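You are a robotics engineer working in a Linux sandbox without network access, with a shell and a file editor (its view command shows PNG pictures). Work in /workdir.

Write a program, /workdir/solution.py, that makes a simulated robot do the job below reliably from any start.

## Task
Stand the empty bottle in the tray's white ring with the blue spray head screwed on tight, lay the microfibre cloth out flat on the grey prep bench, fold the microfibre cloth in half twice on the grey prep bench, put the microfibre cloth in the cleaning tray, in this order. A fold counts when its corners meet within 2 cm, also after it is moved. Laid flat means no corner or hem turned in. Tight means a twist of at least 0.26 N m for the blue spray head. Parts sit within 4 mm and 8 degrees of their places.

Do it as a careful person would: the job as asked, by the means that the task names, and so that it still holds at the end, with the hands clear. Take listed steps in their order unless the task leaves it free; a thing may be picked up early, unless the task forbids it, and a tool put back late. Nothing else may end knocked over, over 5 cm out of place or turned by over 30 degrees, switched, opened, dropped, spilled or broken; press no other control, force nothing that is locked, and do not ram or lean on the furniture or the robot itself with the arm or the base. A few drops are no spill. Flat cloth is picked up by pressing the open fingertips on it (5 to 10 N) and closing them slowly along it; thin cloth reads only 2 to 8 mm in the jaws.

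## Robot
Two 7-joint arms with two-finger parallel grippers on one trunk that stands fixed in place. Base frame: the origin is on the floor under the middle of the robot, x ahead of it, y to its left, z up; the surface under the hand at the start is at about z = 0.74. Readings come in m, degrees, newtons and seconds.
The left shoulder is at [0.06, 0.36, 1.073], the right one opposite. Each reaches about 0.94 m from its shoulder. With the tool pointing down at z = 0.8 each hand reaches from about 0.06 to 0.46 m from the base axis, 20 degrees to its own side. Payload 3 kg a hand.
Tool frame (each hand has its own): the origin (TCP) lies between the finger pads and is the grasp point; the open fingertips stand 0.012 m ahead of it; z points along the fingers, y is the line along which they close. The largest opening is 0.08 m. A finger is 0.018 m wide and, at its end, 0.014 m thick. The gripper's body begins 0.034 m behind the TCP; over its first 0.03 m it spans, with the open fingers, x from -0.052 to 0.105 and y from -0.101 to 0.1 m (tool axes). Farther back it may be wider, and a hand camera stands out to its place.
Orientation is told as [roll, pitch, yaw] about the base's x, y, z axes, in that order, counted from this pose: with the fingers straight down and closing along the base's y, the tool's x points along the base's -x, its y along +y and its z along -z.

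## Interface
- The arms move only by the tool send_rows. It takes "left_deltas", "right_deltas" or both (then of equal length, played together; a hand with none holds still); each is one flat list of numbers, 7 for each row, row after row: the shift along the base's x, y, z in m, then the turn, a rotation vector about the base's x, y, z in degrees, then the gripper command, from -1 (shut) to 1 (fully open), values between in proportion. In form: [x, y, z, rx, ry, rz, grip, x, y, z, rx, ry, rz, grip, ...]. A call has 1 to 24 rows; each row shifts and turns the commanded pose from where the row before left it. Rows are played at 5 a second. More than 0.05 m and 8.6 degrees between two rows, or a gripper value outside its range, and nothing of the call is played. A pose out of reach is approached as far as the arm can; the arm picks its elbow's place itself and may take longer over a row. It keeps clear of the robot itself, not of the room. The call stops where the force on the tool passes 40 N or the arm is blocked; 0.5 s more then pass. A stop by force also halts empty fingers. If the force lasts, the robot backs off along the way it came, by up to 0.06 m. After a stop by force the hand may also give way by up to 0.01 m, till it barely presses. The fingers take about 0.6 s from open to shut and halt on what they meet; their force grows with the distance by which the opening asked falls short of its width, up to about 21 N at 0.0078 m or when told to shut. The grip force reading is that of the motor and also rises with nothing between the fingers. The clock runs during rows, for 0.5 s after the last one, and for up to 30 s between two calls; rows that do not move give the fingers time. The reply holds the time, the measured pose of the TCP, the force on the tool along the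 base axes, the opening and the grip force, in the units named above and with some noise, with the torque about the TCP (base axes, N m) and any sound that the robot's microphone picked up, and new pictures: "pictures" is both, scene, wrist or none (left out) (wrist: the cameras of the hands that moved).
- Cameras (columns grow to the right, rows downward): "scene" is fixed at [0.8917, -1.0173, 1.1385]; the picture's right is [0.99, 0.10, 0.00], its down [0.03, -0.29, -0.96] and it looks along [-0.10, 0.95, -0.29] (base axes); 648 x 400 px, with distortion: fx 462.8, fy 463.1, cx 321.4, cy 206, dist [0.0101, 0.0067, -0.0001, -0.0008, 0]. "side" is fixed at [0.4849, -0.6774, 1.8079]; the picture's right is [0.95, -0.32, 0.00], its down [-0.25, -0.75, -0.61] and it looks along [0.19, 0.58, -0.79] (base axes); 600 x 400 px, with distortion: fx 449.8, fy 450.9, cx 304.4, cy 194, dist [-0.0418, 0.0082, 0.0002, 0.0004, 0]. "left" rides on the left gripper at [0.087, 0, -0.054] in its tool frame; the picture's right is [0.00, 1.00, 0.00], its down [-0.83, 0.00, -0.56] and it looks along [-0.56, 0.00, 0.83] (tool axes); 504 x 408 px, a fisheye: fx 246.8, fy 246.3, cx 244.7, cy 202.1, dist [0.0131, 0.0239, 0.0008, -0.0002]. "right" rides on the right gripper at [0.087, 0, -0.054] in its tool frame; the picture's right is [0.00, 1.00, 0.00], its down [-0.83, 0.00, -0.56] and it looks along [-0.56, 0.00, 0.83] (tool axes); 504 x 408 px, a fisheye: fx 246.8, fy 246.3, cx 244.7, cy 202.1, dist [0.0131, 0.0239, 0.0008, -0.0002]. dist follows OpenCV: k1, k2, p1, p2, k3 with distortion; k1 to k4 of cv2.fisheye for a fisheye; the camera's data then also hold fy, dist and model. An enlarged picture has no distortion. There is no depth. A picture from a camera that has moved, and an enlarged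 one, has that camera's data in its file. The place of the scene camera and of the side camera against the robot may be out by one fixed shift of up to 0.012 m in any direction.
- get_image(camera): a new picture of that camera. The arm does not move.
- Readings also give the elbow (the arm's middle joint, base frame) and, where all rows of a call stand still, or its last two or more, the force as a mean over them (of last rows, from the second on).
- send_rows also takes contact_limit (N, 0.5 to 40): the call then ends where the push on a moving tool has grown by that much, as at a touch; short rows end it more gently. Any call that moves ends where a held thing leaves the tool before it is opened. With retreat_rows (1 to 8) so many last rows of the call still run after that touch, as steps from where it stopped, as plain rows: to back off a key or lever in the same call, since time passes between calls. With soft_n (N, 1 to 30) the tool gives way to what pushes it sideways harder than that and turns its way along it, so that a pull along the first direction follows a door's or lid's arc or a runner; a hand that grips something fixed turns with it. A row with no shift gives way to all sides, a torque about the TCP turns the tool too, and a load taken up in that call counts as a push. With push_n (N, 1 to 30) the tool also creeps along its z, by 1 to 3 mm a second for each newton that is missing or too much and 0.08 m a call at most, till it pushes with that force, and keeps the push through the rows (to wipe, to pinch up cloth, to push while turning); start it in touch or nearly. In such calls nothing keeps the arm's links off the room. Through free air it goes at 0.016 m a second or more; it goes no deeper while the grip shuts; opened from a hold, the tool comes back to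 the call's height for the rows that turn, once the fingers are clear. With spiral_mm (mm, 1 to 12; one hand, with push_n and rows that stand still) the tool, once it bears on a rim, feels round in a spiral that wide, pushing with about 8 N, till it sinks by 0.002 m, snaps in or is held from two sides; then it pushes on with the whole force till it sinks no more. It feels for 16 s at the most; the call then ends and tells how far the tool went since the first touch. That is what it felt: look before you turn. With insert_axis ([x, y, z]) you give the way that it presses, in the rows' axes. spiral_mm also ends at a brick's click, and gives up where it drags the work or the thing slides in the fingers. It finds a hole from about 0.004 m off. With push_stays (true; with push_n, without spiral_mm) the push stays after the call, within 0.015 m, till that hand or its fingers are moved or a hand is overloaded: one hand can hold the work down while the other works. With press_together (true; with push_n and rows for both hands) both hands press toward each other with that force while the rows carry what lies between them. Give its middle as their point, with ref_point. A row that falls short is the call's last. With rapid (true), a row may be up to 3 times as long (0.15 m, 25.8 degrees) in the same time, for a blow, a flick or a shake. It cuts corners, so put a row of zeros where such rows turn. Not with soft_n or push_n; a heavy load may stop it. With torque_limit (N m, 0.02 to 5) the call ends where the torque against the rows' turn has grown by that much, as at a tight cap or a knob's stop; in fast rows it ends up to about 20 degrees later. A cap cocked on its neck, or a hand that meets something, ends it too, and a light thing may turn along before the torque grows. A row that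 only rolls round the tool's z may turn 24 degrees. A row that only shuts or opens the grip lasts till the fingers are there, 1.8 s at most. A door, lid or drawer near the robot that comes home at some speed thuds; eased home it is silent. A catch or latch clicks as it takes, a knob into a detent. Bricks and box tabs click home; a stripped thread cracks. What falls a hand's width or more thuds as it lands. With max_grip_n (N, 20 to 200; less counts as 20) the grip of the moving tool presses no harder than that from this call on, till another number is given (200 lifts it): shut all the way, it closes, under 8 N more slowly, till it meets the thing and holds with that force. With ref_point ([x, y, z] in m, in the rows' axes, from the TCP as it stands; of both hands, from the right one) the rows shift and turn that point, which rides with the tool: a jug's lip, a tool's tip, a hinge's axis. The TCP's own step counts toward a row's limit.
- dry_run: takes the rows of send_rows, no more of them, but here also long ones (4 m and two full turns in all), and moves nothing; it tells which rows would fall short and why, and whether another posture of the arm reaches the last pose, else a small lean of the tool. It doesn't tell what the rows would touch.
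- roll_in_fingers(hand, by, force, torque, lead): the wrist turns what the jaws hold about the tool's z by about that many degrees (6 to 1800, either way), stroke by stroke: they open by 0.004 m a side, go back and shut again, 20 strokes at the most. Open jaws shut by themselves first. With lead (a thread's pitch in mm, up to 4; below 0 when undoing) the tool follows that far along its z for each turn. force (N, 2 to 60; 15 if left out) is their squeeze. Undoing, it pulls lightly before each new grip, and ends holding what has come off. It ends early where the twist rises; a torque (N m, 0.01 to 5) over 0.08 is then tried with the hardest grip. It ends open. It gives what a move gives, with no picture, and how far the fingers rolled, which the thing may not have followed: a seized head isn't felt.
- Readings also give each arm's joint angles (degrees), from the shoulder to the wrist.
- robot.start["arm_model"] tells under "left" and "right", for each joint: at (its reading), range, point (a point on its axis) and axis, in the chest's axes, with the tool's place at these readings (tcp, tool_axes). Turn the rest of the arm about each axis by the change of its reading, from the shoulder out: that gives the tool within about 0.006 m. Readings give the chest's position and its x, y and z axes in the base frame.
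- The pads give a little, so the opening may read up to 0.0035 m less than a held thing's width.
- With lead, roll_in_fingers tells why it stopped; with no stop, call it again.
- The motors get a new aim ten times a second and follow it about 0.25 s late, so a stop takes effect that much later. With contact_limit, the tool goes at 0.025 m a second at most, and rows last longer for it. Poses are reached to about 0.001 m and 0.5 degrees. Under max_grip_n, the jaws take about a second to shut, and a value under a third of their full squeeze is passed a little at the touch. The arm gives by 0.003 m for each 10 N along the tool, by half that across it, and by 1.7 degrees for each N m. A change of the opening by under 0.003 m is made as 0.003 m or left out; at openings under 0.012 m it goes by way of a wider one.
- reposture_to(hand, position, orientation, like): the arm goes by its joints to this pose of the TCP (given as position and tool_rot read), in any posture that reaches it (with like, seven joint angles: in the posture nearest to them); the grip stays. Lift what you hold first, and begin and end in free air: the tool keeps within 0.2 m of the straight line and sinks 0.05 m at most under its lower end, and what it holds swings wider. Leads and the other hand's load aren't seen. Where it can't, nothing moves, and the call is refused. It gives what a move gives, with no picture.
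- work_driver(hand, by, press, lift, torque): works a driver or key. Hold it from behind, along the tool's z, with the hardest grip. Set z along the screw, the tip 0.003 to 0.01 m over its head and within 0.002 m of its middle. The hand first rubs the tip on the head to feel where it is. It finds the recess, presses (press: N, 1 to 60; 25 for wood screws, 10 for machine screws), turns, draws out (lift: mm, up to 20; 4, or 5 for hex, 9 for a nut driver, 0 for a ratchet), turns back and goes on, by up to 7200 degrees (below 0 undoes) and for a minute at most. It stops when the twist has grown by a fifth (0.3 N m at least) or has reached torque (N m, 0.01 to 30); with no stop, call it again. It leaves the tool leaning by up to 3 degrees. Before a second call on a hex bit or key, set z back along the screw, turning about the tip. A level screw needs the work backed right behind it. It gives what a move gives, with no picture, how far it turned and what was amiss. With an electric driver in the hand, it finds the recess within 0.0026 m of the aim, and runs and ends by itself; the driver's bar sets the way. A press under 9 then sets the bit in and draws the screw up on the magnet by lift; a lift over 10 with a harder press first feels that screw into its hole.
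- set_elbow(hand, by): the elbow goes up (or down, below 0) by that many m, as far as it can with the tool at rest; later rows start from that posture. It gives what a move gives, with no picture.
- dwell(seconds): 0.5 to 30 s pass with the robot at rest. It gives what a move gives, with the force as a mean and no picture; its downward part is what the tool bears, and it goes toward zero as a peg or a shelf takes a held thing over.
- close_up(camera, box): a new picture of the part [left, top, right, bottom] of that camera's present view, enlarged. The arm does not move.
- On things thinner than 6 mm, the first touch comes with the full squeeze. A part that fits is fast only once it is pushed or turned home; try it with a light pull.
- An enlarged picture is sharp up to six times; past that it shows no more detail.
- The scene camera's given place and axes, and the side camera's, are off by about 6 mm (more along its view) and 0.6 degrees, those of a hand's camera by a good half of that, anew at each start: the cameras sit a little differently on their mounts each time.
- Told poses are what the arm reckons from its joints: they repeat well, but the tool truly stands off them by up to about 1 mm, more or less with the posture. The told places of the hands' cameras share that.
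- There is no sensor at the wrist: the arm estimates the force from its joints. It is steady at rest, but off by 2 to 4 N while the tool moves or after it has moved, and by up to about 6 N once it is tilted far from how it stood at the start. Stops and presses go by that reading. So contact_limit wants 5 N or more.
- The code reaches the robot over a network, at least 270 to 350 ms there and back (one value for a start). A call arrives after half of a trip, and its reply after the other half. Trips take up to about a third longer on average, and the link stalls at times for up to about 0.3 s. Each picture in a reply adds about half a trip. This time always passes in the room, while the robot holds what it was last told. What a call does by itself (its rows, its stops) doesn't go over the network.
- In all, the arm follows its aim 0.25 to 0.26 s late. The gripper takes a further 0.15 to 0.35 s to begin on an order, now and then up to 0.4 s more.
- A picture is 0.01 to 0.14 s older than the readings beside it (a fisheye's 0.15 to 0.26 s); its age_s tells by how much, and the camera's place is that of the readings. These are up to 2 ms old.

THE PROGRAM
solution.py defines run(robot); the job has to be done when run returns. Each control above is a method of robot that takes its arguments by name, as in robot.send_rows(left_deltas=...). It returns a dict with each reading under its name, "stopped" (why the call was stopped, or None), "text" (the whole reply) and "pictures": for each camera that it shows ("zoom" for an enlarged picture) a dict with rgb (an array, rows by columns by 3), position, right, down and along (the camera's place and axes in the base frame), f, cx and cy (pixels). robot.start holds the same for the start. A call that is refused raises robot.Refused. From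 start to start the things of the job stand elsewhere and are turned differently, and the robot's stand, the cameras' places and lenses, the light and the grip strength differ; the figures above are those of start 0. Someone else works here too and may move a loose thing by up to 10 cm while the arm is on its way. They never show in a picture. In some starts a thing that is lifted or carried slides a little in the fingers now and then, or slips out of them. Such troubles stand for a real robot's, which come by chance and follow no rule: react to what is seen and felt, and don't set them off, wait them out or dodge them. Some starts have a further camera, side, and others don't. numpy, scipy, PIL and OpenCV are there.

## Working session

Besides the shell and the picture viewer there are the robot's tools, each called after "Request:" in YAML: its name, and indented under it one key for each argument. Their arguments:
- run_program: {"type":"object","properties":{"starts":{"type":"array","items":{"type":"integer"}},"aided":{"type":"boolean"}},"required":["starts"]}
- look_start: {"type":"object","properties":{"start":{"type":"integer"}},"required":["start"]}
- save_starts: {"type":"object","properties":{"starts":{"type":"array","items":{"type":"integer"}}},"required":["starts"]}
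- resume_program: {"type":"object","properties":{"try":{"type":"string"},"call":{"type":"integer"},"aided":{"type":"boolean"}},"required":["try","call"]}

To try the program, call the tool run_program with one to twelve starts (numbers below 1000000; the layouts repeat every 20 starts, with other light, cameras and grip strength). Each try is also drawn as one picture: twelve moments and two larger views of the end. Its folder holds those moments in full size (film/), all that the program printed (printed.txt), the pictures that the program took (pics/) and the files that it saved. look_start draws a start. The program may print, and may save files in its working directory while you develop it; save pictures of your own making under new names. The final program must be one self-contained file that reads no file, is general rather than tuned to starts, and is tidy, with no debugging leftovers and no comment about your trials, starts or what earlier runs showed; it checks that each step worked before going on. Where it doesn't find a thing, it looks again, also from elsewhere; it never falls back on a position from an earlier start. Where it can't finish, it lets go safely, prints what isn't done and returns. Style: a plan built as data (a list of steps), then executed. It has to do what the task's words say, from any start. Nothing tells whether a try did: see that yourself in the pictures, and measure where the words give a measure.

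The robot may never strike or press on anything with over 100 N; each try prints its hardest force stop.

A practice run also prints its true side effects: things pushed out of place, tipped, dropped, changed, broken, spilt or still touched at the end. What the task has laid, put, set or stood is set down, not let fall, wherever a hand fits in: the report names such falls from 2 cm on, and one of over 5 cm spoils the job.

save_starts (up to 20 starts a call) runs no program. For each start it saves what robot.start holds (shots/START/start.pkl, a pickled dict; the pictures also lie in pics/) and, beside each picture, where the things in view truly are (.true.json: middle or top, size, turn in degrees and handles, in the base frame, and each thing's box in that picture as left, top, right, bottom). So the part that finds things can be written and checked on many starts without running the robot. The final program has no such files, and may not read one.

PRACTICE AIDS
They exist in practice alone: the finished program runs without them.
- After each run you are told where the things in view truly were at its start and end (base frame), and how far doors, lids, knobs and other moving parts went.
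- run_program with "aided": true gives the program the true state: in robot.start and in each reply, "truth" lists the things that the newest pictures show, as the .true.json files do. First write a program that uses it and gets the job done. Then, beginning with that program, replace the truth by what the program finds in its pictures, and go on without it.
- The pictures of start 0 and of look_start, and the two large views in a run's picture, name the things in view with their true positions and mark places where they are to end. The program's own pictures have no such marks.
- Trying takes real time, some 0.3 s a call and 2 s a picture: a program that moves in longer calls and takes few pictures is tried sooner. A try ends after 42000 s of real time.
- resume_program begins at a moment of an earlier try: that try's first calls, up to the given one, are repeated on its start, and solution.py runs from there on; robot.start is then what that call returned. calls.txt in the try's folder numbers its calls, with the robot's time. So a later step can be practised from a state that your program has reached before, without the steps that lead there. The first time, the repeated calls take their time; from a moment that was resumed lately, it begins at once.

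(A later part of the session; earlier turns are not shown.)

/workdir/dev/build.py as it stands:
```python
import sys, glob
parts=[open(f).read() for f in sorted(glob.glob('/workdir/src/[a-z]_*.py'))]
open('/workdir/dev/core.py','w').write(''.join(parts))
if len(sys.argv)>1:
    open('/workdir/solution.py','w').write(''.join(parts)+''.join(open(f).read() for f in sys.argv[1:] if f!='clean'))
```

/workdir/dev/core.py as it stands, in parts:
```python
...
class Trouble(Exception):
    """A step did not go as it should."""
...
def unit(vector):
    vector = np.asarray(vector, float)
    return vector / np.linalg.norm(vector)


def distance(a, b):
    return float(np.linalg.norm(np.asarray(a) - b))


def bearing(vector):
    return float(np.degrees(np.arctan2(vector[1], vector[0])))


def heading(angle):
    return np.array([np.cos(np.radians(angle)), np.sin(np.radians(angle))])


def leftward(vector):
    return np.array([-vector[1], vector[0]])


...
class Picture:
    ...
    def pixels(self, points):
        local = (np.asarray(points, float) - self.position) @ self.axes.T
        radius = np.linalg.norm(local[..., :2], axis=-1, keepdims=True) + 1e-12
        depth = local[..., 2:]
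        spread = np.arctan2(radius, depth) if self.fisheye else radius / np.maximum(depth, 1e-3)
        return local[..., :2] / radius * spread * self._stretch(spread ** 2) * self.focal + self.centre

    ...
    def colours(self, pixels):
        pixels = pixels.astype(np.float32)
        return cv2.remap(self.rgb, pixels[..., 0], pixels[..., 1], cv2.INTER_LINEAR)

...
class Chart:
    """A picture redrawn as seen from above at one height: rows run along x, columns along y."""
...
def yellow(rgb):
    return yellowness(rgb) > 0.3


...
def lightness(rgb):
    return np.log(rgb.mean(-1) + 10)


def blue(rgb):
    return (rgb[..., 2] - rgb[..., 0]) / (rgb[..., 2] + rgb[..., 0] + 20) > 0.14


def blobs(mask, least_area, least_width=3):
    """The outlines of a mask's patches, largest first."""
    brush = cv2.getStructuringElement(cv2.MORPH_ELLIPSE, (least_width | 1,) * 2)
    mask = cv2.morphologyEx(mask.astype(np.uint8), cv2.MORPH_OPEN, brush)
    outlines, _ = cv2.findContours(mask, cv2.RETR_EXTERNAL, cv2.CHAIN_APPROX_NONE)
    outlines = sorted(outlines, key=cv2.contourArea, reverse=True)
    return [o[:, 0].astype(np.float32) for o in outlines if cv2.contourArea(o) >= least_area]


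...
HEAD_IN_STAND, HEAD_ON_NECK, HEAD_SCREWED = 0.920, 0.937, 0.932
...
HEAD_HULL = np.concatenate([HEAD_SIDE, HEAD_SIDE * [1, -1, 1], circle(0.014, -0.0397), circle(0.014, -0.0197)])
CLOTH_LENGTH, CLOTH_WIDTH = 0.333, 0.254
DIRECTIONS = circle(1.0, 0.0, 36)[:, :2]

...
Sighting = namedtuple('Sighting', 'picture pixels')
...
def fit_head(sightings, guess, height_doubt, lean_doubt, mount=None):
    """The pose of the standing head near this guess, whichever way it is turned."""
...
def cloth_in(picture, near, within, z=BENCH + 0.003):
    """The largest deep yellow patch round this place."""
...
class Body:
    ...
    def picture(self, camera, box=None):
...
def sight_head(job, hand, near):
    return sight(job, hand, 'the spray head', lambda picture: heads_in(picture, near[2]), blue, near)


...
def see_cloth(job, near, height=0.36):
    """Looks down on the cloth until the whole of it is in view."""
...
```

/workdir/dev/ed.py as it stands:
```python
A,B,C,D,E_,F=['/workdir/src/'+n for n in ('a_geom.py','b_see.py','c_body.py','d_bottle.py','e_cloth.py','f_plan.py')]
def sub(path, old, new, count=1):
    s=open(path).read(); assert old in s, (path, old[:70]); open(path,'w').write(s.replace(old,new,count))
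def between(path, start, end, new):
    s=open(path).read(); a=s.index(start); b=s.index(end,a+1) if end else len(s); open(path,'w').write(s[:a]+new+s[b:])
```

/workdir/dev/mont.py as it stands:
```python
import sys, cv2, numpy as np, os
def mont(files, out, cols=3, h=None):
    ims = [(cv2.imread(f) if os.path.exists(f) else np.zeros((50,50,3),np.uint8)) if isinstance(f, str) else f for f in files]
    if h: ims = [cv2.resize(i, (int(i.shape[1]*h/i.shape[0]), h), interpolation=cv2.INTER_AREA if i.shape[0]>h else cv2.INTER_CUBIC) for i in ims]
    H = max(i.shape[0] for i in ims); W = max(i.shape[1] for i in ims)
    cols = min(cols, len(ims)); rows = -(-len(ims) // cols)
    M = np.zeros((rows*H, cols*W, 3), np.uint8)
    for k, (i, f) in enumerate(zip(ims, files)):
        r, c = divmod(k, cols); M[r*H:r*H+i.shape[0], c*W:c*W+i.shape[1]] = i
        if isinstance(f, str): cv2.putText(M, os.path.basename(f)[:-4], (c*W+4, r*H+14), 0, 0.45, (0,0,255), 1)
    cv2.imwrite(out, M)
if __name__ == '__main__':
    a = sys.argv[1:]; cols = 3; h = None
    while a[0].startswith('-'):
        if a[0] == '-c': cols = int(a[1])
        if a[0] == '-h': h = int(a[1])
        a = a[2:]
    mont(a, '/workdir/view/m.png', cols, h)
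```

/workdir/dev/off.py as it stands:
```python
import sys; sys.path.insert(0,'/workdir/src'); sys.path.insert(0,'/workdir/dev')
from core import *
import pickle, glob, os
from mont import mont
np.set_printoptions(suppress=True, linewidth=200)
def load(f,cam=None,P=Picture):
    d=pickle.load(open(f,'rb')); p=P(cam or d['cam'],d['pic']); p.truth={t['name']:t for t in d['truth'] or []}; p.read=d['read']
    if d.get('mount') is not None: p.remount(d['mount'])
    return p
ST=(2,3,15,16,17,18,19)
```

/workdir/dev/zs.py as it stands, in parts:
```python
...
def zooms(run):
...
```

View /workdir/view/m.png

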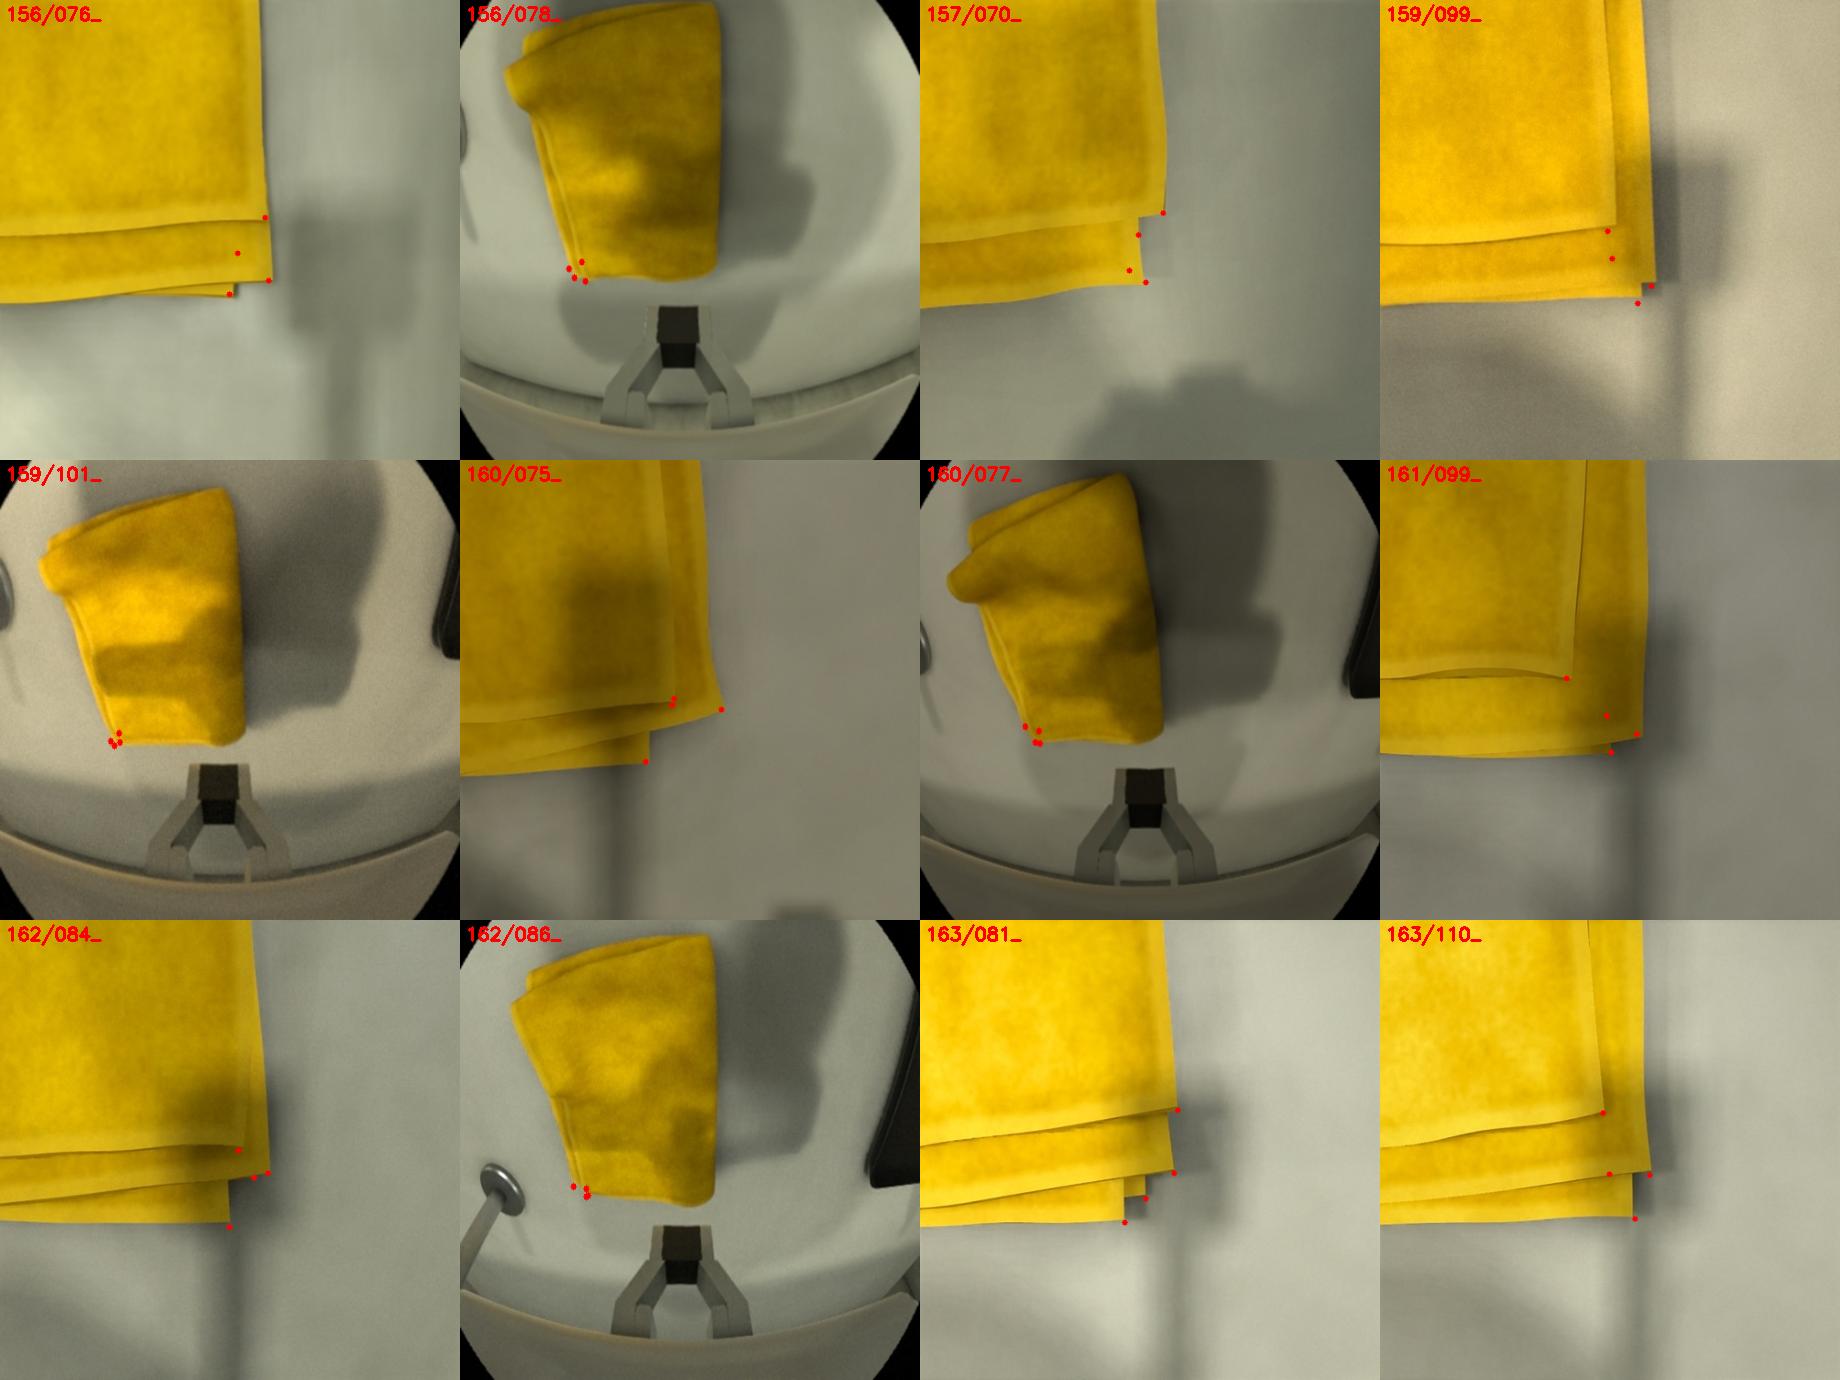

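```bash
cd /workdir; cat >> src/b_see.py <<'EOF'


def top_edge(picture, near, outward):
    """A place on the edge of the uppermost layer, and its direction: the innermost light hem that ends in a step down."""
    cell, choices = 0.00025, []
    offsets = np.arange(-0.04, 0.012, cell)

    def band(image, start, end):
        return np.mean([np.roll(image, -shift, 1) for shift in range(round(start / cell), round(end / cell))], axis=0)

    for slant in range(-16, 17):
        way = heading(bearing(outward) + 90 + slant)
        places = near + offsets[:, None] * outward + np.arange(-0.01, 0.01, cell)[:, None, None] * way
        rgb = picture.colours(picture.pixels(np.insert(places, 2, FOLDED_TOP, -1)))
        light = lightness(rgb[..., :2])
        hem = np.clip(band(light, -0.00275, -0.0005) - band(light, -0.006, -0.00375), -0.1, 0.12).mean(0)
        step = np.clip(band(light, -0.002, -0.0005) - band(light, 0, 0.001), -0.1, 0.12).mean(0)
        beyond = 1 - yellow(rgb).mean(0)
        found = (offsets > -0.034) & ((hem > 0.04) & (step > 0.05) | (beyond > 0.5))
        if found.any():
            i = found.argmax() + np.argmax((hem + step)[found.argmax():][:6])
            choices.append((offsets[i], hem[i] + step[i], way))
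    if not choices:
        raise Trouble('the cloth is not where it was')
    innermost = min(offset for offset, _, _ in choices)
    offset, _, way = max((choice for choice in choices if choice[0] < innermost + 0.0025), key=lambda choice: choice[1])
    return near + offset * outward, way


def corner_gap(picture, near, away, outward):
    """How far apart the corners of the layers lie at this place: those in the outline and that of the uppermost layer."""
    chart = Chart(picture, near - 0.045, near + 0.045, FOLDED_TOP, 0.0005)
    outlines = blobs(yellow(chart.rgb) & chart.seen, 2000)
    if not outlines:
        raise Trouble('the cloth is not where it was')
    outline = chart.places(outlines[0])
    tips = [outline[np.argmax(outline @ way)] for way in (away + 0.3 * outward, outward + 0.3 * away)]
    corner = away * (tips[0] @ away) + outward * (tips[1] @ outward)
    side, side_way = top_edge(picture, corner - 0.028 * away, outward)
    front, front_way = top_edge(picture, side + 0.028 * away - 0.015 * outward, away)
    tips.append(side + side_way * ((front - side) @ leftward(front_way)) / (side_way @ leftward(front_way)))
    return max(distance(one, other) for one in tips for other in tips)
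EOF
python - <<'EOF'
import sys; sys.path.insert(0,'/workdir/dev')
from ed import *
sub(B,"CLOTH_LENGTH, CLOTH_WIDTH = 0.333, 0.254\n","CLOTH_LENGTH, CLOTH_WIDTH, FOLDED_TOP = 0.333, 0.254, 0.755\n")
EOF
python dev/build.py
cat > dev/cg.py <<'EOF'
import sys; sys.path.insert(0,'/workdir/dev')
from off import *; from zs import *
import core, time
ims=[]
for st,k,f in zooms(sys.argv[1]):
    p=load(f+'.pkl')
    if p.fisheye or st=='tray': continue
    c=np.array(p.truth['microfibre cloth']['own_corners']); c=c[np.linalg.norm(c[:,:2]-p.position[:2],axis=1)<.08]
    if len(c)<2: continue
    ov=load([g for g in sorted(glob.glob(f[:-4]+'*see_cloth.pkl')) if g<f][-1]); cl=cloth_in(ov,c.mean(0)[:2],.3); left=(st=='f1' and k==1)
    A,C=cl.away,cl.across*(1 if left else -1)
    t=time.time(); g=corner_gap(p,cl.box[2 if left else 3]-0.008*(A+C),A,C)
    true=np.linalg.norm(c[:,None,:2]-c[None,:,:2],axis=-1).max()
    print(st,k,f[22:],'est %.1f true %.1f  d %.1f'%(g*1000,true*1000,(g-true)*1000),'%.2fs'%(time.time()-t))
EOF
python dev/cg.py 033
```

```text
f1 0 t156/069_ est 9.2 true 11.4  d -2.2 0.18s
f1 1 t156/071_ est 11.8 true 11.0  d 0.8 0.18s
f2 0 t156/076_ est 19.9 true 17.9  d 2.0 0.18s
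f1 0 t157/063_ est 2.6 true 11.2  d -8.6 0.18s
f1 1 t157/065_ est 9.9 true 9.1  d 0.9 0.18s
f2 0 t157/070_ est 16.0 true 16.0  d -0.0 0.18s
f1 0 t159/065_ est 13.5 true 14.4  d -0.9 0.18s
f1 1 t159/067_ est 11.8 true 12.0  d -0.3 0.18s
f1 0 t159/092_ est 3.0 true 13.2  d -10.2 0.18s
f1 1 t159/094_ est 12.1 true 11.4  d 0.7 0.18s
f2 0 t159/099_ est 16.4 true 17.5  d -1.0 0.18s
f1 0 t160/068_ est 14.4 true 13.9  d 0.5 0.18s
f1 1 t160/070_ est 19.1 true 18.4  d 0.7 0.18s
f2 0 t160/075_ est 21.6 true 20.8  d 0.8 0.27s
f1 0 t161/089_ est 2.1 true 12.0  d -10.0 0.26s
f1 1 t161/091_ est 17.0 true 14.9  d 2.1 0.27s
f2 0 t161/099_ est 19.9 true 20.0  d -0.1 0.27s
f1 0 t162/077_ est 13.2 true 13.0  d 0.2 0.25s
f1 1 t162/079_ est 16.6 true 16.3  d 0.3 0.34s
f2 0 t162/084_ est 20.7 true 17.1  d 3.5 0.27s
f1 0 t163/068_ est 10.0 true 8.9  d 1.1 0.28s
f1 1 t163/070_ est 8.7 true 7.6  d 1.1 0.28s
f2 0 t163/081_ est 26.7 true 26.4  d 0.3 0.31s
f1 0 t163/103_ est 3.5 true 12.4  d -8.9 0.29s
f1 1 t163/105_ est 11.7 true 8.6  d 3.1 0.30s
f2 0 t163/110_ est 22.3 true 24.4  d -2.0 0.30s
f1 0 t164/069_ est 21.0 true 20.2  d 0.8 0.30s
f1 1 t164/071_ est 13.9 true 13.0  d 0.9 0.30s
f2 0 t164/076_ est 20.4 true 19.9  d 0.5 0.30s
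f1 0 t165/069_ est 11.5 true 11.7  d -0.2 0.30s
f1 1 t165/071_ est 17.7 true 16.4  d 1.3 0.31s
f2 0 t165/076_ est 20.4 true 20.0  d 0.4 0.27s
f1 0 t166/097_ est 12.8 true 12.7  d 0.1 0.27s
f1 1 t166/099_ est 15.7 true 17.1  d -1.4 0.27s
f2 0 t166/104_ est 15.1 true 22.5  d -7.4 0.18s
f1 0 t167/087_ est 16.1 true 16.4  d -0.3 0.18s
f1 1 t167/089_ est 8.3 true 10.0  d -1.8 0.18s
f2 0 t167/097_ est 13.5 true 22.8  d -9.3 0.18s
```

```bash
cd /workdir; grep -B4 'does not stand upright' runs/03[0-3]_start*/log.txt | cut -c1-220 | head -40; ls runs/033_start162/*sight_head*.pkl runs/033_start166/*sight_head*.pkl | head -40
```

```text
runs/030_start120/log.txt-170 stand_in_ring L(634 500 974) y0 w19.1 R(430 -360 1080) y30 w79.6 T0.14/-0.16 b(634 500 868) y14 t0 h(629 500 902) y0 t0
runs/030_start120/log.txt-173 stand_in_ring/lower_to_touch L(634 500 932) y0 w19.1 R(430 -360 1080) y30 w79.6 T0.10/-0.16 b(634 500 826) y14 t0 h(629 500 860) y0 t0 stopped in row 10 (left hand): the force on the tool ch
runs/030_start120/log.txt-176 stand_in_ring L(634 500 999) y0 w79.9 R(430 -360 1080) y30 w79.6 T0.06/-0.13 b(634 500 826) y14 t0 h(628 500 860) y0 t0
runs/030_start120/log.txt-176 PIC 043_sight_head left
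runs/030_start120/log.txt:!! Trouble('the spray head does not stand upright')
--
runs/033_start162/log.txt-153 screw_head_tight/release_bottle L(640 235 1001) y-45 w80.0 R(430 -360 1080) y29 w80.0 T-0.19/0.09 b(639 82 822) y-57 t0 h(641 76 856) y108 t0
runs/033_start162/log.txt-== stand the bottle in the ring
runs/033_start162/log.txt-155 stand_in_ring/go L(640 83 1000) y-29 w80.0 R(430 -360 1080) y29 w80.0 T-0.05/-0.03 b(639 82 822) y-57 t0 h(641 76 856) y108 t0
runs/033_start162/log.txt-155 PIC 034_sight_head left
runs/033_start162/log.txt:!! Trouble('the spray head does not stand upright')
--
runs/033_start166/log.txt-174 stand_in_ring L(533 501 969) y0 w19.0 R(430 -360 1081) y30 w79.8 T-0.16/-0.21 b(533 501 862) y14 t0 h(527 501 896) y0 t0
runs/033_start166/log.txt-177 stand_in_ring/lower_to_touch L(533 501 933) y0 w19.0 R(430 -360 1081) y30 w79.8 T0.02/-0.08 b(533 501 826) y14 t0 h(527 501 860) y0 t0 stopped in row 10 (left hand): the force on the tool ch
runs/033_start166/log.txt-180 stand_in_ring L(532 500 1000) y0 w80.0 R(430 -360 1081) y30 w79.8 T-0.30/-0.07 b(533 501 826) y14 t0 h(527 501 860) y0 t0
runs/033_start166/log.txt-180 PIC 042_sight_head left
runs/033_start166/log.txt:!! Trouble('the spray head does not stand upright')
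--
runs/033_start166/log.txt-214 stand_in_ring L(532 500 971) y0 w19.0 R(480 -100 1150) y0 w79.8 T0.00/-0.13 b(533 499 864) y13 t0 h(527 499 898) y0 t0
runs/033_start166/log.txt-217 stand_in_ring/lower_to_touch L(533 500 933) y0 w19.0 R(480 -100 1150) y0 w79.8 T-0.06/-0.11 b(534 500 826) y13 t0 h(528 500 860) y0 t0 stopped in row 10 (left hand): the force on the tool ch
runs/033_start166/log.txt-220 stand_in_ring L(532 500 1000) y0 w80.0 R(480 -100 1150) y0 w79.8 T-0.11/-0.08 b(533 500 826) y13 t0 h(527 500 860) y0 t0
runs/033_start166/log.txt-220 PIC 056_sight_head left
runs/033_start166/log.txt:!! Trouble('the spray head does not stand upright')
runs/033_start162/016_sight_head.pkl
runs/033_start162/017_sight_head.pkl
runs/033_start162/018_sight_head.pkl
runs/033_start162/019_sight_head.pkl
runs/033_start162/020_sight_head.pkl
runs/033_start162/021_sight_head.pkl
runs/033_start162/028_sight_head.pkl
runs/033_start162/029_sight_head.pkl
runs/033_start162/034_sight_head.pkl
runs/033_start162/035_sight_head.pkl
runs/033_start162/040_sight_head.pkl
runs/033_start162/041_sight_head.pkl
runs/033_start162/042_sight_head.pkl
runs/033_start162/043_sight_head.pkl
runs/033_start162/048_sight_head.pkl
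runs/033_start162/049_sight_head.pkl
runs/033_start166/016_sight_head.pkl
runs/033_start166/017_sight_head.pkl
runs/033_start166/018_sight_head.pkl
runs/033_start166/019_sight_head.pkl
runs/033_start166/020_sight_head.pkl
runs/033_start166/021_sight_head.pkl
runs/033_start166/028_sight_head.pkl
runs/033_start166/029_sight_head.pkl
runs/033_start166/034_sight_head.pkl
runs/033_start166/035_sight_head.pkl
runs/033_start166/036_sight_head.pkl
runs/033_start166/037_sight_head.pkl
runs/033_start166/042_sight_head.pkl
runs/033_start166/043_sight_head.pkl
runs/033_start166/048_sight_head.pkl
runs/033_start166/049_sight_head.pkl
runs/033_start166/050_sight_head.pkl
runs/033_start166/051_sight_head.pkl
runs/033_start166/056_sight_head.pkl
runs/033_start166/057_sight_head.pkl
runs/033_start166/062_sight_head.pkl
runs/033_start166/063_sight_head.pkl
runs/033_start166/064_sight_head.pkl
runs/033_start166/065_sight_head.pkl
```

```bash
cd /workdir; cat > /tmp/hm.py <<'EOF'
import sys; sys.path.insert(0,'/workdir/dev')
from off import *
def old(p): return blobs(blue(p.rgb),2000,11)[0]
def new(p):
    mask=cv2.morphologyEx(blue(p.rgb).astype(np.uint8),cv2.MORPH_OPEN,np.ones((5,5)))
    return blobs(cv2.morphologyEx(mask,cv2.MORPH_CLOSE,np.ones((21,21))),2000,5)[0]
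def new2(p):
    o=blobs(blue(p.rgb),500,7); return np.concatenate(o)
fs=['runs/030_start120/044_sight_head.pkl','runs/033_start162/035_sight_head.pkl','runs/033_start166/043_sight_head.pkl','runs/033_start166/057_sight_head.pkl']
ims=[]
for f in fs:
    p=load(f); im=p.rgb[:,:,::-1].clip(0,255).astype(np.uint8).copy()
    for fn,col in ((new2,(0,255,0)),(old,(0,0,255))):
        o=fn(p); cv2.polylines(im,[cv2.convexHull(o).astype(np.int32)],True,col,1)
    m=(blue(p.rgb)*255).astype(np.uint8)
    ims.append(np.vstack([cv2.resize(im,(400,400)),cv2.resize(cv2.cvtColor(m,cv2.COLOR_GRAY2BGR),(400,400))]))
cv2.imwrite('view/m.png',np.hstack(ims))
allf=[f for f in sorted(glob.glob('runs/03[23]_start*/*sight_head.pkl'))]
res=[]
for f in fs+allf:
    p=load(f)
    if p.fisheye or 'blue spray head' not in p.truth: continue
    a,b=old(p),new2(p); d=np.abs((a@DIRECTIONS.T).max(0)-(b@DIRECTIONS.T).max(0)).max()
    if d>4:
        t=p.truth['blue spray head']; c=np.array(t['centre']); z=HEAD_SCREWED if c[2]>0.85 else HEAD_IN_STAND
        out=[fit_head([Sighting(p,o)],[c[0],c[1],z,0,0],0.003,0) for o in (a,b)]
        print(f,d,*['%.2f %s'%(l*1000,np.round(q[:3]*1000,1)) for q,l in out])
    res.append(d)
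print(len(res),np.percentile(res,[50,90,99]))
EOF
python /tmp/hm.py
```

```text
runs/030_start120/044_sight_head.pkl 16.0 2.73 [635.7 499.8 931.1] 1.21 [635.  500.4 931.6]
runs/033_start162/035_sight_head.pkl 101.74341103805659 4.07 [640.   81.7 927.7] 0.24 [639.9  81.8 927.8]
runs/033_start166/057_sight_head.pkl 4.460175545049619 2.70 [535.4 499.6 930.3] 1.79 [534.1 500.4 931.6]
runs/032_start152/021_sight_head.pkl 21.211524301052435 0.31 [583.5 -76.4 920.4] 0.19 [583.5 -76.5 920.5]
runs/033_start156/029_sight_head.pkl 13.0 0.18 [575.7 -69.7 920.2] 0.17 [575.7 -69.7 920.2]
runs/033_start156/043_sight_head.pkl 14.0 0.21 [532.9 548.8 932.2] 0.15 [532.8 548.9 932.2]
runs/033_start158/045_sight_head.pkl 35.55736338880867 17.73 [446.   29.1 917.8] 18.53 [445.4  28.3 920.2]
runs/033_start158/060_sight_head.pkl 31.619849708072863 17.56 [446.2  29.6 918.3] 17.67 [446.4  29.3 918.7]
runs/033_start158/075_sight_head.pkl 36.242619809311094 17.77 [446.   28.9 917.7] 18.55 [445.5  28.1 920.1]
runs/033_start158/090_sight_head.pkl 34.668062112257246 17.63 [446.1  29.8 917.9] 18.16 [446.   29.1 919.2]
runs/033_start159/043_sight_head.pkl 17.0 0.26 [583.  599.2 932.3] 0.16 [583.  599.2 932.3]
runs/033_start160/037_sight_head.pkl 10.485588927800428 0.90 [656.6  -9.4 932.3] 0.68 [655.2 -11.4 930.5]
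runs/033_start161/063_sight_head.pkl 15.0 0.15 [633.2 497.5 932.3] 0.11 [633.1 497.6 932.5]
runs/033_start162/035_sight_head.pkl 101.74341103805659 4.07 [640.   81.7 927.7] 0.24 [639.9  81.8 927.8]
runs/033_start162/043_sight_head.pkl 9.000000000000028 0.18 [639.1  81.8 928.1] 0.19 [639.1  81.9 928.2]
runs/033_start165/029_sight_head.pkl 4.4577713063507645 0.24 [585.3 -86.6 919.7] 0.19 [585.3 -86.7 919.8]
runs/033_start166/037_sight_head.pkl 7.0 0.85 [537.7  -0.7 929.1] 0.97 [538.4   1.6 931. ]
runs/033_start166/051_sight_head.pkl 11.44559597437437 0.57 [531.9 501.3 933.3] 0.49 [531.2 501.5 933.9]
runs/033_start166/057_sight_head.pkl 4.460175545049619 2.70 [535.4 499.6 930.3] 1.79 [534.1 500.4 931.6]
runs/033_start166/065_sight_head.pkl 14.264673836732099 0.54 [532.8 500.7 932.6] 0.46 [531.7 500.9 933.6]
runs/033_start167/049_sight_head.pkl 4.750390587394122 0.29 [673.6   1.2 919.9] 0.19 [673.6   1.1 920. ]
runs/033_start167/055_sight_head.pkl 6.494085080159834 0.22 [594.9 120.5 937.3] 0.20 [594.8 120.2 937.4]
runs/033_start167/059_sight_head.pkl 4.356442960603886 0.56 [578.4 126.4 927.4] 0.61 [578.8 126.9 927.9]
runs/033_start167/065_sight_head.pkl 5.0 1.96 [633.2 598.7 930.9] 1.92 [632.8 598.8 931.3]
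140 [ 0.51953078 10.58158963 76.19810246]
```

View /workdir/view/m.png

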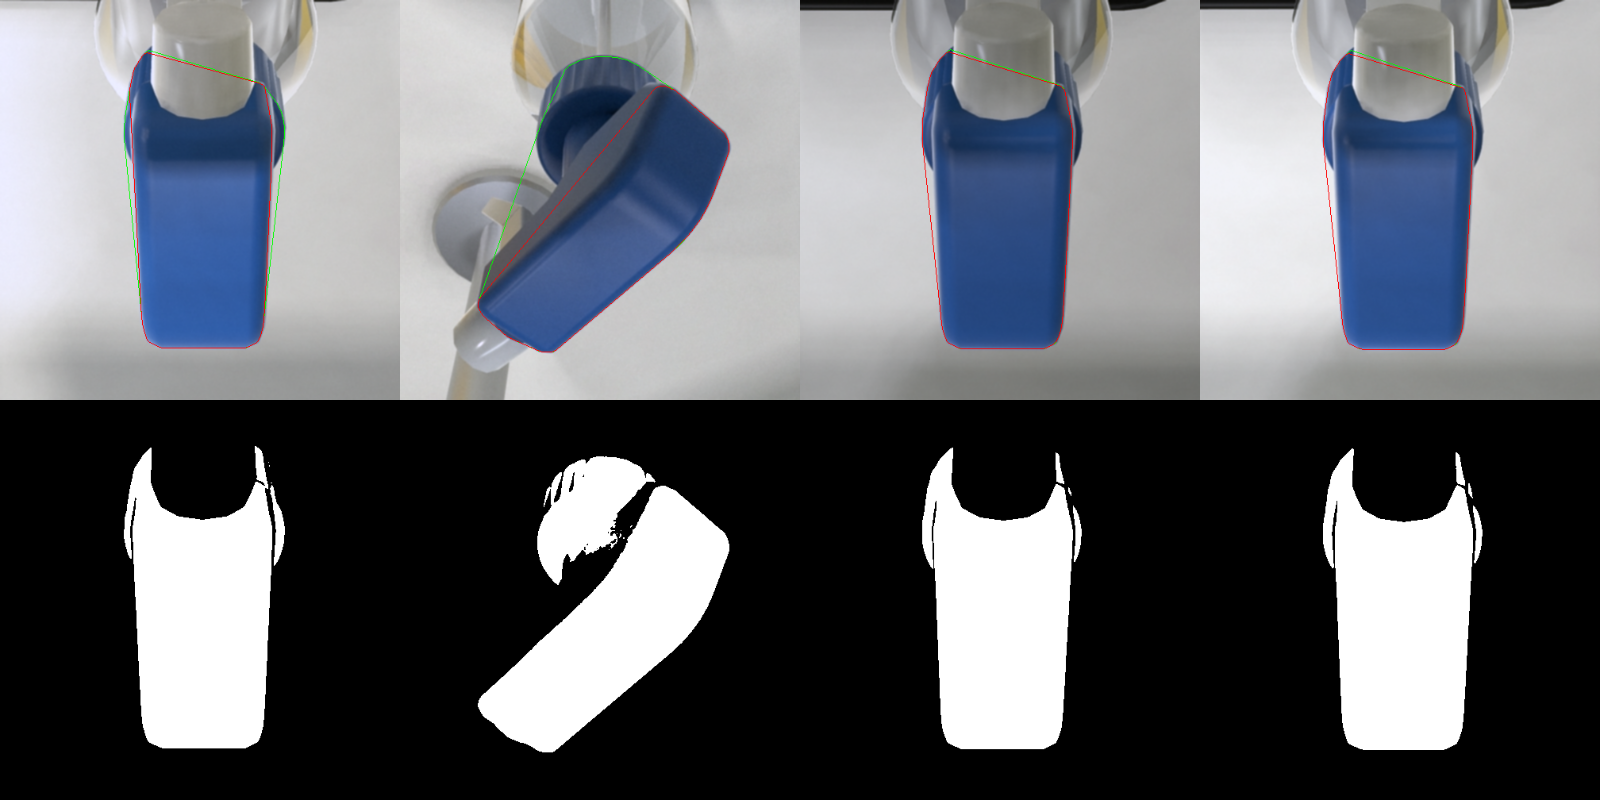

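```bash
cd /workdir; python - <<'EOF'
s=open('/tmp/hm.py').read()
s=s.replace("o=blobs(blue(p.rgb),500,7); return np.concatenate(o)","return blobs(cv2.morphologyEx(cv2.medianBlur(blue(p.rgb).astype(np.uint8),5),cv2.MORPH_CLOSE,np.ones((15,15))),2000,7)[0]")
s=s.replace("glob.glob('runs/03[23]_start*/*sight_head.pkl')","glob.glob('runs/03[0-3]_start*/*sight_head.pkl')").replace("if d>4:","if d>3 and '158' not in f:")
s=s.replace("for q,l in out])","for q,l in out],np.round(c*1000))")
open('/tmp/hm.py','w').write(s)
EOF
python /tmp/hm.py | cut -c10-
```

```text
start120/044_sight_head.pkl 40.918087362063204 2.73 [635.7 499.8 931.1] 0.39 [634.3 500.  932.4] [628. 500. 860.]
start162/035_sight_head.pkl 105.27411270173792 4.07 [640.   81.7 927.7] 0.17 [639.8  81.9 927.9] [641.  76. 856.]
start166/043_sight_head.pkl 18.10981212906683 2.11 [534.5 500.4 930.9] 0.65 [533.1 501.3 932. ] [527. 501. 860.]
start166/057_sight_head.pkl 30.581468533418217 2.70 [535.4 499.6 930.3] 0.48 [533.1 500.2 932.5] [527. 500. 860.]
start120/022_sight_head.pkl 8.72323920152391 0.33 [ 618.3 -112.3  914.3] 0.20 [ 618.2 -112.5  914.6] [ 617. -112.  844.]
start120/030_sight_head.pkl 6.080348050987141 0.18 [ 617.8 -117.7  920.2] 0.16 [ 617.8 -117.8  920.3] [ 617. -112.  844.]
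start120/036_sight_head.pkl 7.546447976946666 0.15 [655.4 -13.9 927.3] 0.10 [655.4 -13.9 927.3] [656.  -8. 856.]
start120/038_sight_head.pkl 31.739092362730815 0.37 [654.8 -12.7 928.8] 1.03 [655.5  -9.8 931. ] [656.  -8. 856.]
start120/044_sight_head.pkl 40.918087362063204 2.73 [635.7 499.8 931.1] 0.39 [634.3 500.  932.4] [628. 500. 860.]
start120/050_sight_head.pkl 3.6689515805138058 0.26 [635.6 499.7 931.4] 0.30 [635.5 499.8 931.5] [628. 500. 860.]
start120/052_sight_head.pkl 4.0 0.51 [635.1 499.8 932. ] 0.62 [634.7 499.9 932.4] [628. 500. 860.]
start120/058_sight_head.pkl 13.0 0.41 [632.6 499.1 932.2] 0.35 [632.3 499.2 932.5] [626. 499. 860.]
start122/036_sight_head.pkl 7.431173827659961 0.28 [642.8  83.4 927.3] 0.18 [642.6  83.5 927.5] [641.  91. 856.]
start122/038_sight_head.pkl 28.77499074759308 0.70 [641.6  85.3 929.7] 0.89 [641.4  87.2 931. ] [641.  91. 856.]
start122/044_sight_head.pkl 15.235979515194536 0.25 [683.2 550.2 932.5] 0.40 [682.1 550.6 933.6] [676. 551. 860.]
start123/022_sight_head.pkl 21.14963451066538 0.42 [652.6 -37.2 919. ] 0.13 [652.7 -37.4 919.2] [656. -28. 844.]
start123/030_sight_head.pkl 10.0 0.17 [654.1 -32.6 919.5] 0.17 [654.2 -32.7 919.5] [656. -28. 844.]
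start123/038_sight_head.pkl 14.0 0.19 [644.   80.4 927.3] 0.18 [643.9  80.5 927.4] [643.  76. 856.]
start123/044_sight_head.pkl 9.0 0.15 [634.1 549.5 932.6] 0.16 [634.1 549.6 932.6] [640. 550. 860.]
start124/038_sight_head.pkl 6.0 0.18 [632.8  12.9 928.2] 0.19 [632.8  13.  928.2] [632.   8. 856.]
start124/044_sight_head.pkl 16.0 0.28 [583.6 497.9 932.3] 0.23 [583.5 498.  932.3] [589. 499. 860.]
start125/030_sight_head.pkl 4.0 0.16 [584.6 -85.9 919.7] 0.16 [584.6 -85.9 919.7] [586. -81. 844.]
start125/044_sight_head.pkl 9.0 0.15 [530.5 550.8 932.5] 0.15 [530.5 550.8 932.5] [537. 551. 860.]
start126/022_sight_head.pkl 35.47890531834429 0.48 [ 588.1 -105.5  917.3] 0.15 [ 588.1 -105.6  917.4] [590. -98. 844.]
start126/038_sight_head.pkl 14.000000000000028 0.17 [539.5   0.1 927.3] 0.17 [539.4   0.1 927.3] [538.  -6. 856.]
start126/044_sight_head.pkl 5.0 0.15 [534.1 501.4 932.4] 0.16 [534.1 501.4 932.4] [540. 501. 860.]
start127/030_sight_head.pkl 8.0 0.17 [672.8   2.1 920.6] 0.17 [672.8   2.1 920.7] [670.   6. 844.]
start127/036_sight_head.pkl 7.114410212411343 0.19 [615.8 116.6 926.9] 0.15 [615.7 116.6 927. ] [616. 123. 856.]
start127/038_sight_head.pkl 47.83795585089021 1.02 [614.6 117.1 928.9] 1.05 [615.3 121.3 931.7] [616. 123. 856.]
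start127/044_sight_head.pkl 10.0 0.26 [632.3 599.2 932.4] 0.43 [631.4 599.3 933.3] [627. 600. 860.]
start128/030_sight_head.pkl 5.548336822085616 0.17 [ 542.6 -108.7  919.8] 0.16 [ 542.6 -108.8  919.9] [ 542. -103.  844.]
start128/038_sight_head.pkl 6.0 0.15 [531.3 -14.7 928. ] 0.20 [531.3 -14.7 928. ] [533. -20. 856.]
start128/044_sight_head.pkl 21.0 0.25 [534.4 501.4 932.4] 0.12 [534.3 501.5 932.5] [539. 501. 860.]
start130/022_sight_head.pkl 6.6243556529821035 0.29 [ 580.6 -155.   922.3] 0.15 [ 580.5 -155.1  922.4] [ 578. -148.  844.]
start130/030_sight_head.pkl 14.0 0.21 [ 580.2 -153.3  920.1] 0.17 [ 580.1 -153.5  920.2] [ 578. -148.  844.]
start130/038_sight_head.pkl 10.0 0.19 [638.8 -22.9 928.6] 0.23 [638.7 -22.9 928.7] [639. -28. 856.]
start130/044_sight_head.pkl 11.0 0.17 [581.4 449.3 932.9] 0.14 [581.4 449.3 932.9] [587. 450. 860.]
start131/030_sight_head.pkl 14.0 0.22 [ 577.6 -164.8  920. ] 0.20 [ 577.5 -164.9  920.1] [ 577. -160.  844.]
start131/038_sight_head.pkl 14.000000000000028 0.17 [534.4 -26.5 927.6] 0.17 [534.3 -26.4 927.7] [532. -31. 856.]
start131/044_sight_head.pkl 7.0 0.16 [534.1 449.2 932.4] 0.16 [534.1 449.3 932.4] [541. 450. 860.]
start132/043_sight_head.pkl 12.0 0.18 [532.3 549.8 932. ] 0.14 [532.2 549.9 932.1] [538. 550. 860.]
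start133/029_sight_head.pkl 5.548336822085616 0.19 [ 591.5 -134.7  920. ] 0.17 [ 591.5 -134.8  920.1] [ 588. -130.  844.]
start133/049_sight_head.pkl 20.0 0.20 [ 591.4 -133.1  919.8] 0.16 [ 591.3 -133.3  919.9] [ 588. -129.  844.]
start133/057_sight_head.pkl 13.000000000000028 0.17 [588.5 -20.7 927.9] 0.17 [588.5 -20.6 927.9] [587. -26. 856.]
start133/063_sight_head.pkl 10.0 0.12 [583.9 450.3 932.4] 0.14 [583.9 450.4 932.4] [589. 450. 860.]
start134/029_sight_head.pkl 9.0 0.15 [576.8 -72.7 920.2] 0.13 [576.8 -72.8 920.3] [577. -67. 844.]
start134/043_sight_head.pkl 15.0 0.15 [533.7 499.8 932. ] 0.11 [533.6 500.  932.1] [539. 500. 860.]
start135/029_sight_head.pkl 9.0 0.21 [ 588.9 -136.1  919.4] 0.13 [ 588.7 -136.2  919.6] [ 589. -130.  844.]
start135/041_sight_head.pkl 7.0 0.18 [637.2 -11.4 928.2] 0.19 [637.2 -11.4 928.2] [637. -16. 856.]
start135/047_sight_head.pkl 10.0 0.17 [585.7 446.8 933. ] 0.17 [585.7 446.8 933. ] [591. 448. 860.]
start136/029_sight_head.pkl 12.0 0.15 [575.5 -69.9 920. ] 0.16 [575.4 -69.9 920. ] [574. -64. 844.]
start136/037_sight_head.pkl 10.0 0.15 [568.4  50.5 927.7] 0.17 [568.4  50.5 927.7] [568.  45. 856.]
start136/043_sight_head.pkl 10.0 0.13 [532.5 550.3 932.3] 0.13 [532.5 550.4 932.3] [538. 550. 860.]
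start137/043_sight_head.pkl 8.0 0.17 [532.  448.8 932.7] 0.16 [531.9 448.8 932.7] [539. 449. 860.]
start138/029_sight_head.pkl 8.463700586184245 0.23 [ 545.6 -114.1  919.3] 0.14 [ 545.4 -114.3  919.4] [ 544. -109.  844.]
start138/043_sight_head.pkl 16.0 0.16 [531.1 497.3 932.2] 0.14 [531.  497.4 932.3] [536. 499. 860.]
start139/035_sight_head.pkl 10.0 0.16 [592.2 143.4 927.7] 0.16 [592.2 143.5 927.7] [597. 140. 856.]
start139/037_sight_head.pkl 10.0 0.16 [592.  143.6 927.8] 0.17 [592.  143.7 927.8] [597. 140. 856.]
start139/043_sight_head.pkl 19.0 0.21 [584.  599.9 932.1] 0.12 [584.  600.  932.2] [590. 599. 860.]
start140/029_sight_head.pkl 16.0 0.32 [ 618.5 -117.2  919.4] 0.17 [ 618.4 -117.4  919.5] [ 617. -111.  844.]
start140/043_sight_head.pkl 8.0 0.13 [631.7 500.  931.9] 0.14 [631.7 500.  931.9] [638. 500. 860.]
start141/029_sight_head.pkl 7.0 0.16 [670.  -94.4 919.6] 0.15 [670.  -94.5 919.7] [667. -90. 844.]
start141/041_sight_head.pkl 12.0 0.18 [634.3  -6.8 927.6] 0.18 [634.3  -6.8 927.6] [632. -11. 856.]
start141/047_sight_head.pkl 15.0 0.21 [632.6 497.1 932. ] 0.12 [632.5 497.2 932.1] [638. 498. 860.]
start142/029_sight_head.pkl 10.0 0.22 [739.4 -30.2 919.6] 0.18 [739.3 -30.3 919.8] [739. -25. 844.]
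start142/035_sight_head.pkl 17.486504979114756 0.75 [644.9  87.1 927. ] 0.36 [644.3  87.  927.3] [642.  94. 856.]
start142/037_sight_head.pkl 22.748711305964285 0.42 [643.7  87.  928.2] 0.87 [643.5  89.2 930.3] [642.  94. 856.]
start142/043_sight_head.pkl 23.5786833288388 1.78 [684.  548.3 932.6] 0.38 [683.5 548.4 933.1] [678. 549. 860.]
start143/037_sight_head.pkl 8.0 0.18 [641.6  77.9 927.8] 0.18 [641.6  78.  927.9] [642.  73. 856.]
start143/043_sight_head.pkl 17.0 0.14 [629.6 549.9 932.5] 0.12 [629.5 550.  932.5] [636. 551. 860.]
start152/021_sight_head.pkl 21.211524301052435 0.31 [583.5 -76.4 920.4] 0.17 [583.5 -76.5 920.5] [586. -66. 844.]
start156/029_sight_head.pkl 13.0 0.18 [575.7 -69.7 920.2] 0.17 [575.7 -69.7 920.2] [574. -64. 844.]
start156/037_sight_head.pkl 8.0 0.14 [569.8  52.2 928.2] 0.16 [569.8  52.3 928.2] [568.  48. 856.]
start156/043_sight_head.pkl 14.0 0.21 [532.9 548.8 932.2] 0.15 [532.8 548.9 932.2] [538. 550. 860.]
start157/043_sight_head.pkl 7.0 0.15 [533.4 449.9 933. ] 0.17 [533.4 450.  933. ] [539. 450. 860.]
start159/037_sight_head.pkl 8.0 0.22 [593.9 143.4 927.6] 0.23 [593.8 143.5 927.7] [593. 137. 856.]
start159/043_sight_head.pkl 17.0 0.26 [583.  599.2 932.3] 0.10 [583.  599.3 932.3] [589. 599. 860.]
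start160/029_sight_head.pkl 5.651960098470397 0.16 [ 617.9 -116.7  919.7] 0.15 [ 617.9 -116.8  919.7] [ 617. -112.  844.]
start160/037_sight_head.pkl 10.485588927800428 0.90 [656.6  -9.4 932.3] 0.58 [656.  -12.4 929.9] [656.  -7. 856.]
start160/043_sight_head.pkl 21.184542325559125 1.85 [636.  498.2 932. ] 0.44 [635.1 498.5 932.9] [629. 499. 860.]
start161/029_sight_head.pkl 12.0 0.16 [669.9 -94.8 919.5] 0.14 [669.9 -94.8 919.6] [667. -90. 844.]
start161/049_sight_head.pkl 13.0 0.19 [668.4 -95.3 919.7] 0.15 [668.4 -95.4 919.7] [666. -90. 844.]
start161/057_sight_head.pkl 9.0 0.16 [633.8  -5.4 927.9] 0.17 [633.8  -5.3 927.9] [631. -10. 856.]
start161/063_sight_head.pkl 15.0 0.15 [633.2 497.5 932.3] 0.13 [633.1 497.6 932.4] [638. 498. 860.]
start162/035_sight_head.pkl 105.27411270173792 4.07 [640.   81.7 927.7] 0.17 [639.8  81.9 927.9] [641.  76. 856.]
start162/043_sight_head.pkl 9.000000000000028 0.18 [639.1  81.8 928.1] 0.19 [639.1  81.8 928.2] [641.  76. 856.]
start162/049_sight_head.pkl 15.0 0.23 [684.1 551.1 932.3] 0.13 [684.1 551.2 932.3] [690. 551. 860.]
start163/037_sight_head.pkl 5.0 0.15 [642.1  80.  928.5] 0.17 [642.1  80.1 928.6] [647.  77. 856.]
start163/043_sight_head.pkl 5.0 0.13 [632.6 551.4 932.7] 0.15 [632.5 551.4 932.8] [638. 551. 860.]
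start164/037_sight_head.pkl 12.0 0.17 [632.6  15.1 927.7] 0.16 [632.6  15.2 927.8] [631.  11. 856.]
start164/043_sight_head.pkl 13.0 0.17 [582.4 498.8 932.1] 0.12 [582.3 498.9 932.2] [588. 499. 860.]
start165/029_sight_head.pkl 13.0 0.24 [585.3 -86.6 919.7] 0.18 [585.2 -86.7 919.8] [586. -81. 844.]
start165/041_sight_head.pkl 11.0 0.15 [540.3  65.1 928.1] 0.19 [540.3  65.1 928.2] [540.  59. 856.]
start165/047_sight_head.pkl 11.0 0.20 [532.8 551.2 932.4] 0.16 [532.7 551.2 932.4] [539. 551. 860.]
start166/037_sight_head.pkl 7.0 0.85 [537.7  -0.7 929.1] 0.64 [536.9  -0.5 928.8] [539.   5. 856.]
start166/043_sight_head.pkl 18.10981212906683 2.11 [534.5 500.4 930.9] 0.65 [533.1 501.3 932. ] [527. 501. 860.]
start166/051_sight_head.pkl 11.44559597437437 0.57 [531.9 501.3 933.3] 0.45 [531.2 501.4 933.7] [527. 501. 860.]
start166/057_sight_head.pkl 30.581468533418217 2.70 [535.4 499.6 930.3] 0.48 [533.1 500.2 932.5] [527. 500. 860.]
start166/065_sight_head.pkl 14.264673836732099 0.54 [532.8 500.7 932.6] 0.47 [531.6 500.9 933.7] [527. 500. 860.]
start166/071_sight_head.pkl 11.53196378356547 1.34 [533.5 501.3 931.7] 0.67 [532.5 501.3 932.8] [527. 501. 860.]
start167/029_sight_head.pkl 10.0 0.17 [673.4   1.1 920. ] 0.14 [673.4   1.  920.1] [670.   6. 844.]
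start167/049_sight_head.pkl 12.0 0.29 [673.6   1.2 919.9] 0.19 [673.6   1.1 920. ] [671.   6. 844.]
start167/055_sight_head.pkl 6.494085080159834 0.22 [594.9 120.5 937.3] 0.18 [594.8 120.2 937.4] [592. 125. 861.]
start167/059_sight_head.pkl 29.042939940024212 0.56 [578.4 126.4 927.4] 0.82 [580.7 129.2 930.5] [584. 131. 856.]
start167/065_sight_head.pkl 36.21962425813366 1.96 [633.2 598.7 930.9] 0.54 [630.6 599.  933.4] [626. 599. 860.]
        15.0471959  40.91808736]
```

```bash
cd /workdir; python - <<'EOF'
import sys; sys.path.insert(0,'/workdir/dev')
from ed import *
sub(B,'''def blobs(mask, least_area''','''def joined_blue(rgb):
    """As `blue`, for a close-up, with the strips of glare between the head's parts filled in."""
    return cv2.morphologyEx(cv2.medianBlur(blue(rgb).astype(np.uint8), 5), cv2.MORPH_CLOSE, np.ones((15, 15)))


def blobs(mask, least_area''') if 0 else None
sub(A,'''def blobs(mask, least_area''','''def joined_blue(rgb):
    """As `blue`, for a close-up, with the strips of glare between the head's parts filled in."""
    return cv2.morphologyEx(cv2.medianBlur(blue(rgb).astype(np.uint8), 5), cv2.MORPH_CLOSE, np.ones((15, 15)))


def blobs(mask, least_area''')
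EOF
python dev/build.py
cat > /tmp/hm2.py <<'EOF'
import sys; sys.path.insert(0,'/workdir/dev')
from off import *
import core
S=[]
for f in sorted(glob.glob('runs/03[0-3]_start*/*sight_head.pkl')):
    p=load(f)
    if p.fisheye or p.camera!='left' or 'blue spray head' not in p.truth: continue
    h=np.array(p.truth['blue spray head']['centre']); b=np.array(p.truth['empty spray bottle']['centre'])
    if unit((h-b)[:2])@unit((p.position-b)[:2])>0.8: S.append((f,p,b))
print(len(S))
for w in (7,11):
  for r in (0.006,0.007,0.0085):
    core.NOZZLE_RADIUS=r; E=[]
    for f,p,b in S:
        q,l=fit_head([Sighting(p,blobs(joined_blue(p.rgb),2000,w)[0])],[b[0],b[1],HEAD_SCREWED,0,0],0.003,0)
        E.append((distance(q[:2],b[:2]),q[2]-b[2]-0.1057,l))
    E=np.array(E)*1000; print(w,r,E.mean(0).round(2),np.abs(E).max(0).round(2))
EOF
python /tmp/hm2.py
```

```text
23
7 0.006 [ 1.79 -0.5   0.37] [3.27 2.11 0.61]
7 0.007 [1.35 0.03 0.43] [2.98 1.88 1.01]
7 0.0085 [1.27 1.56 0.58] [4.37 4.01 1.04]
11 0.006 [ 1.96 -0.67  0.48] [3.59 2.26 0.91]
11 0.007 [ 1.57 -0.27  0.41] [3.17 2.03 0.88]
11 0.0085 [1.42 1.24 0.55] [4.69 4.41 1.02]
```

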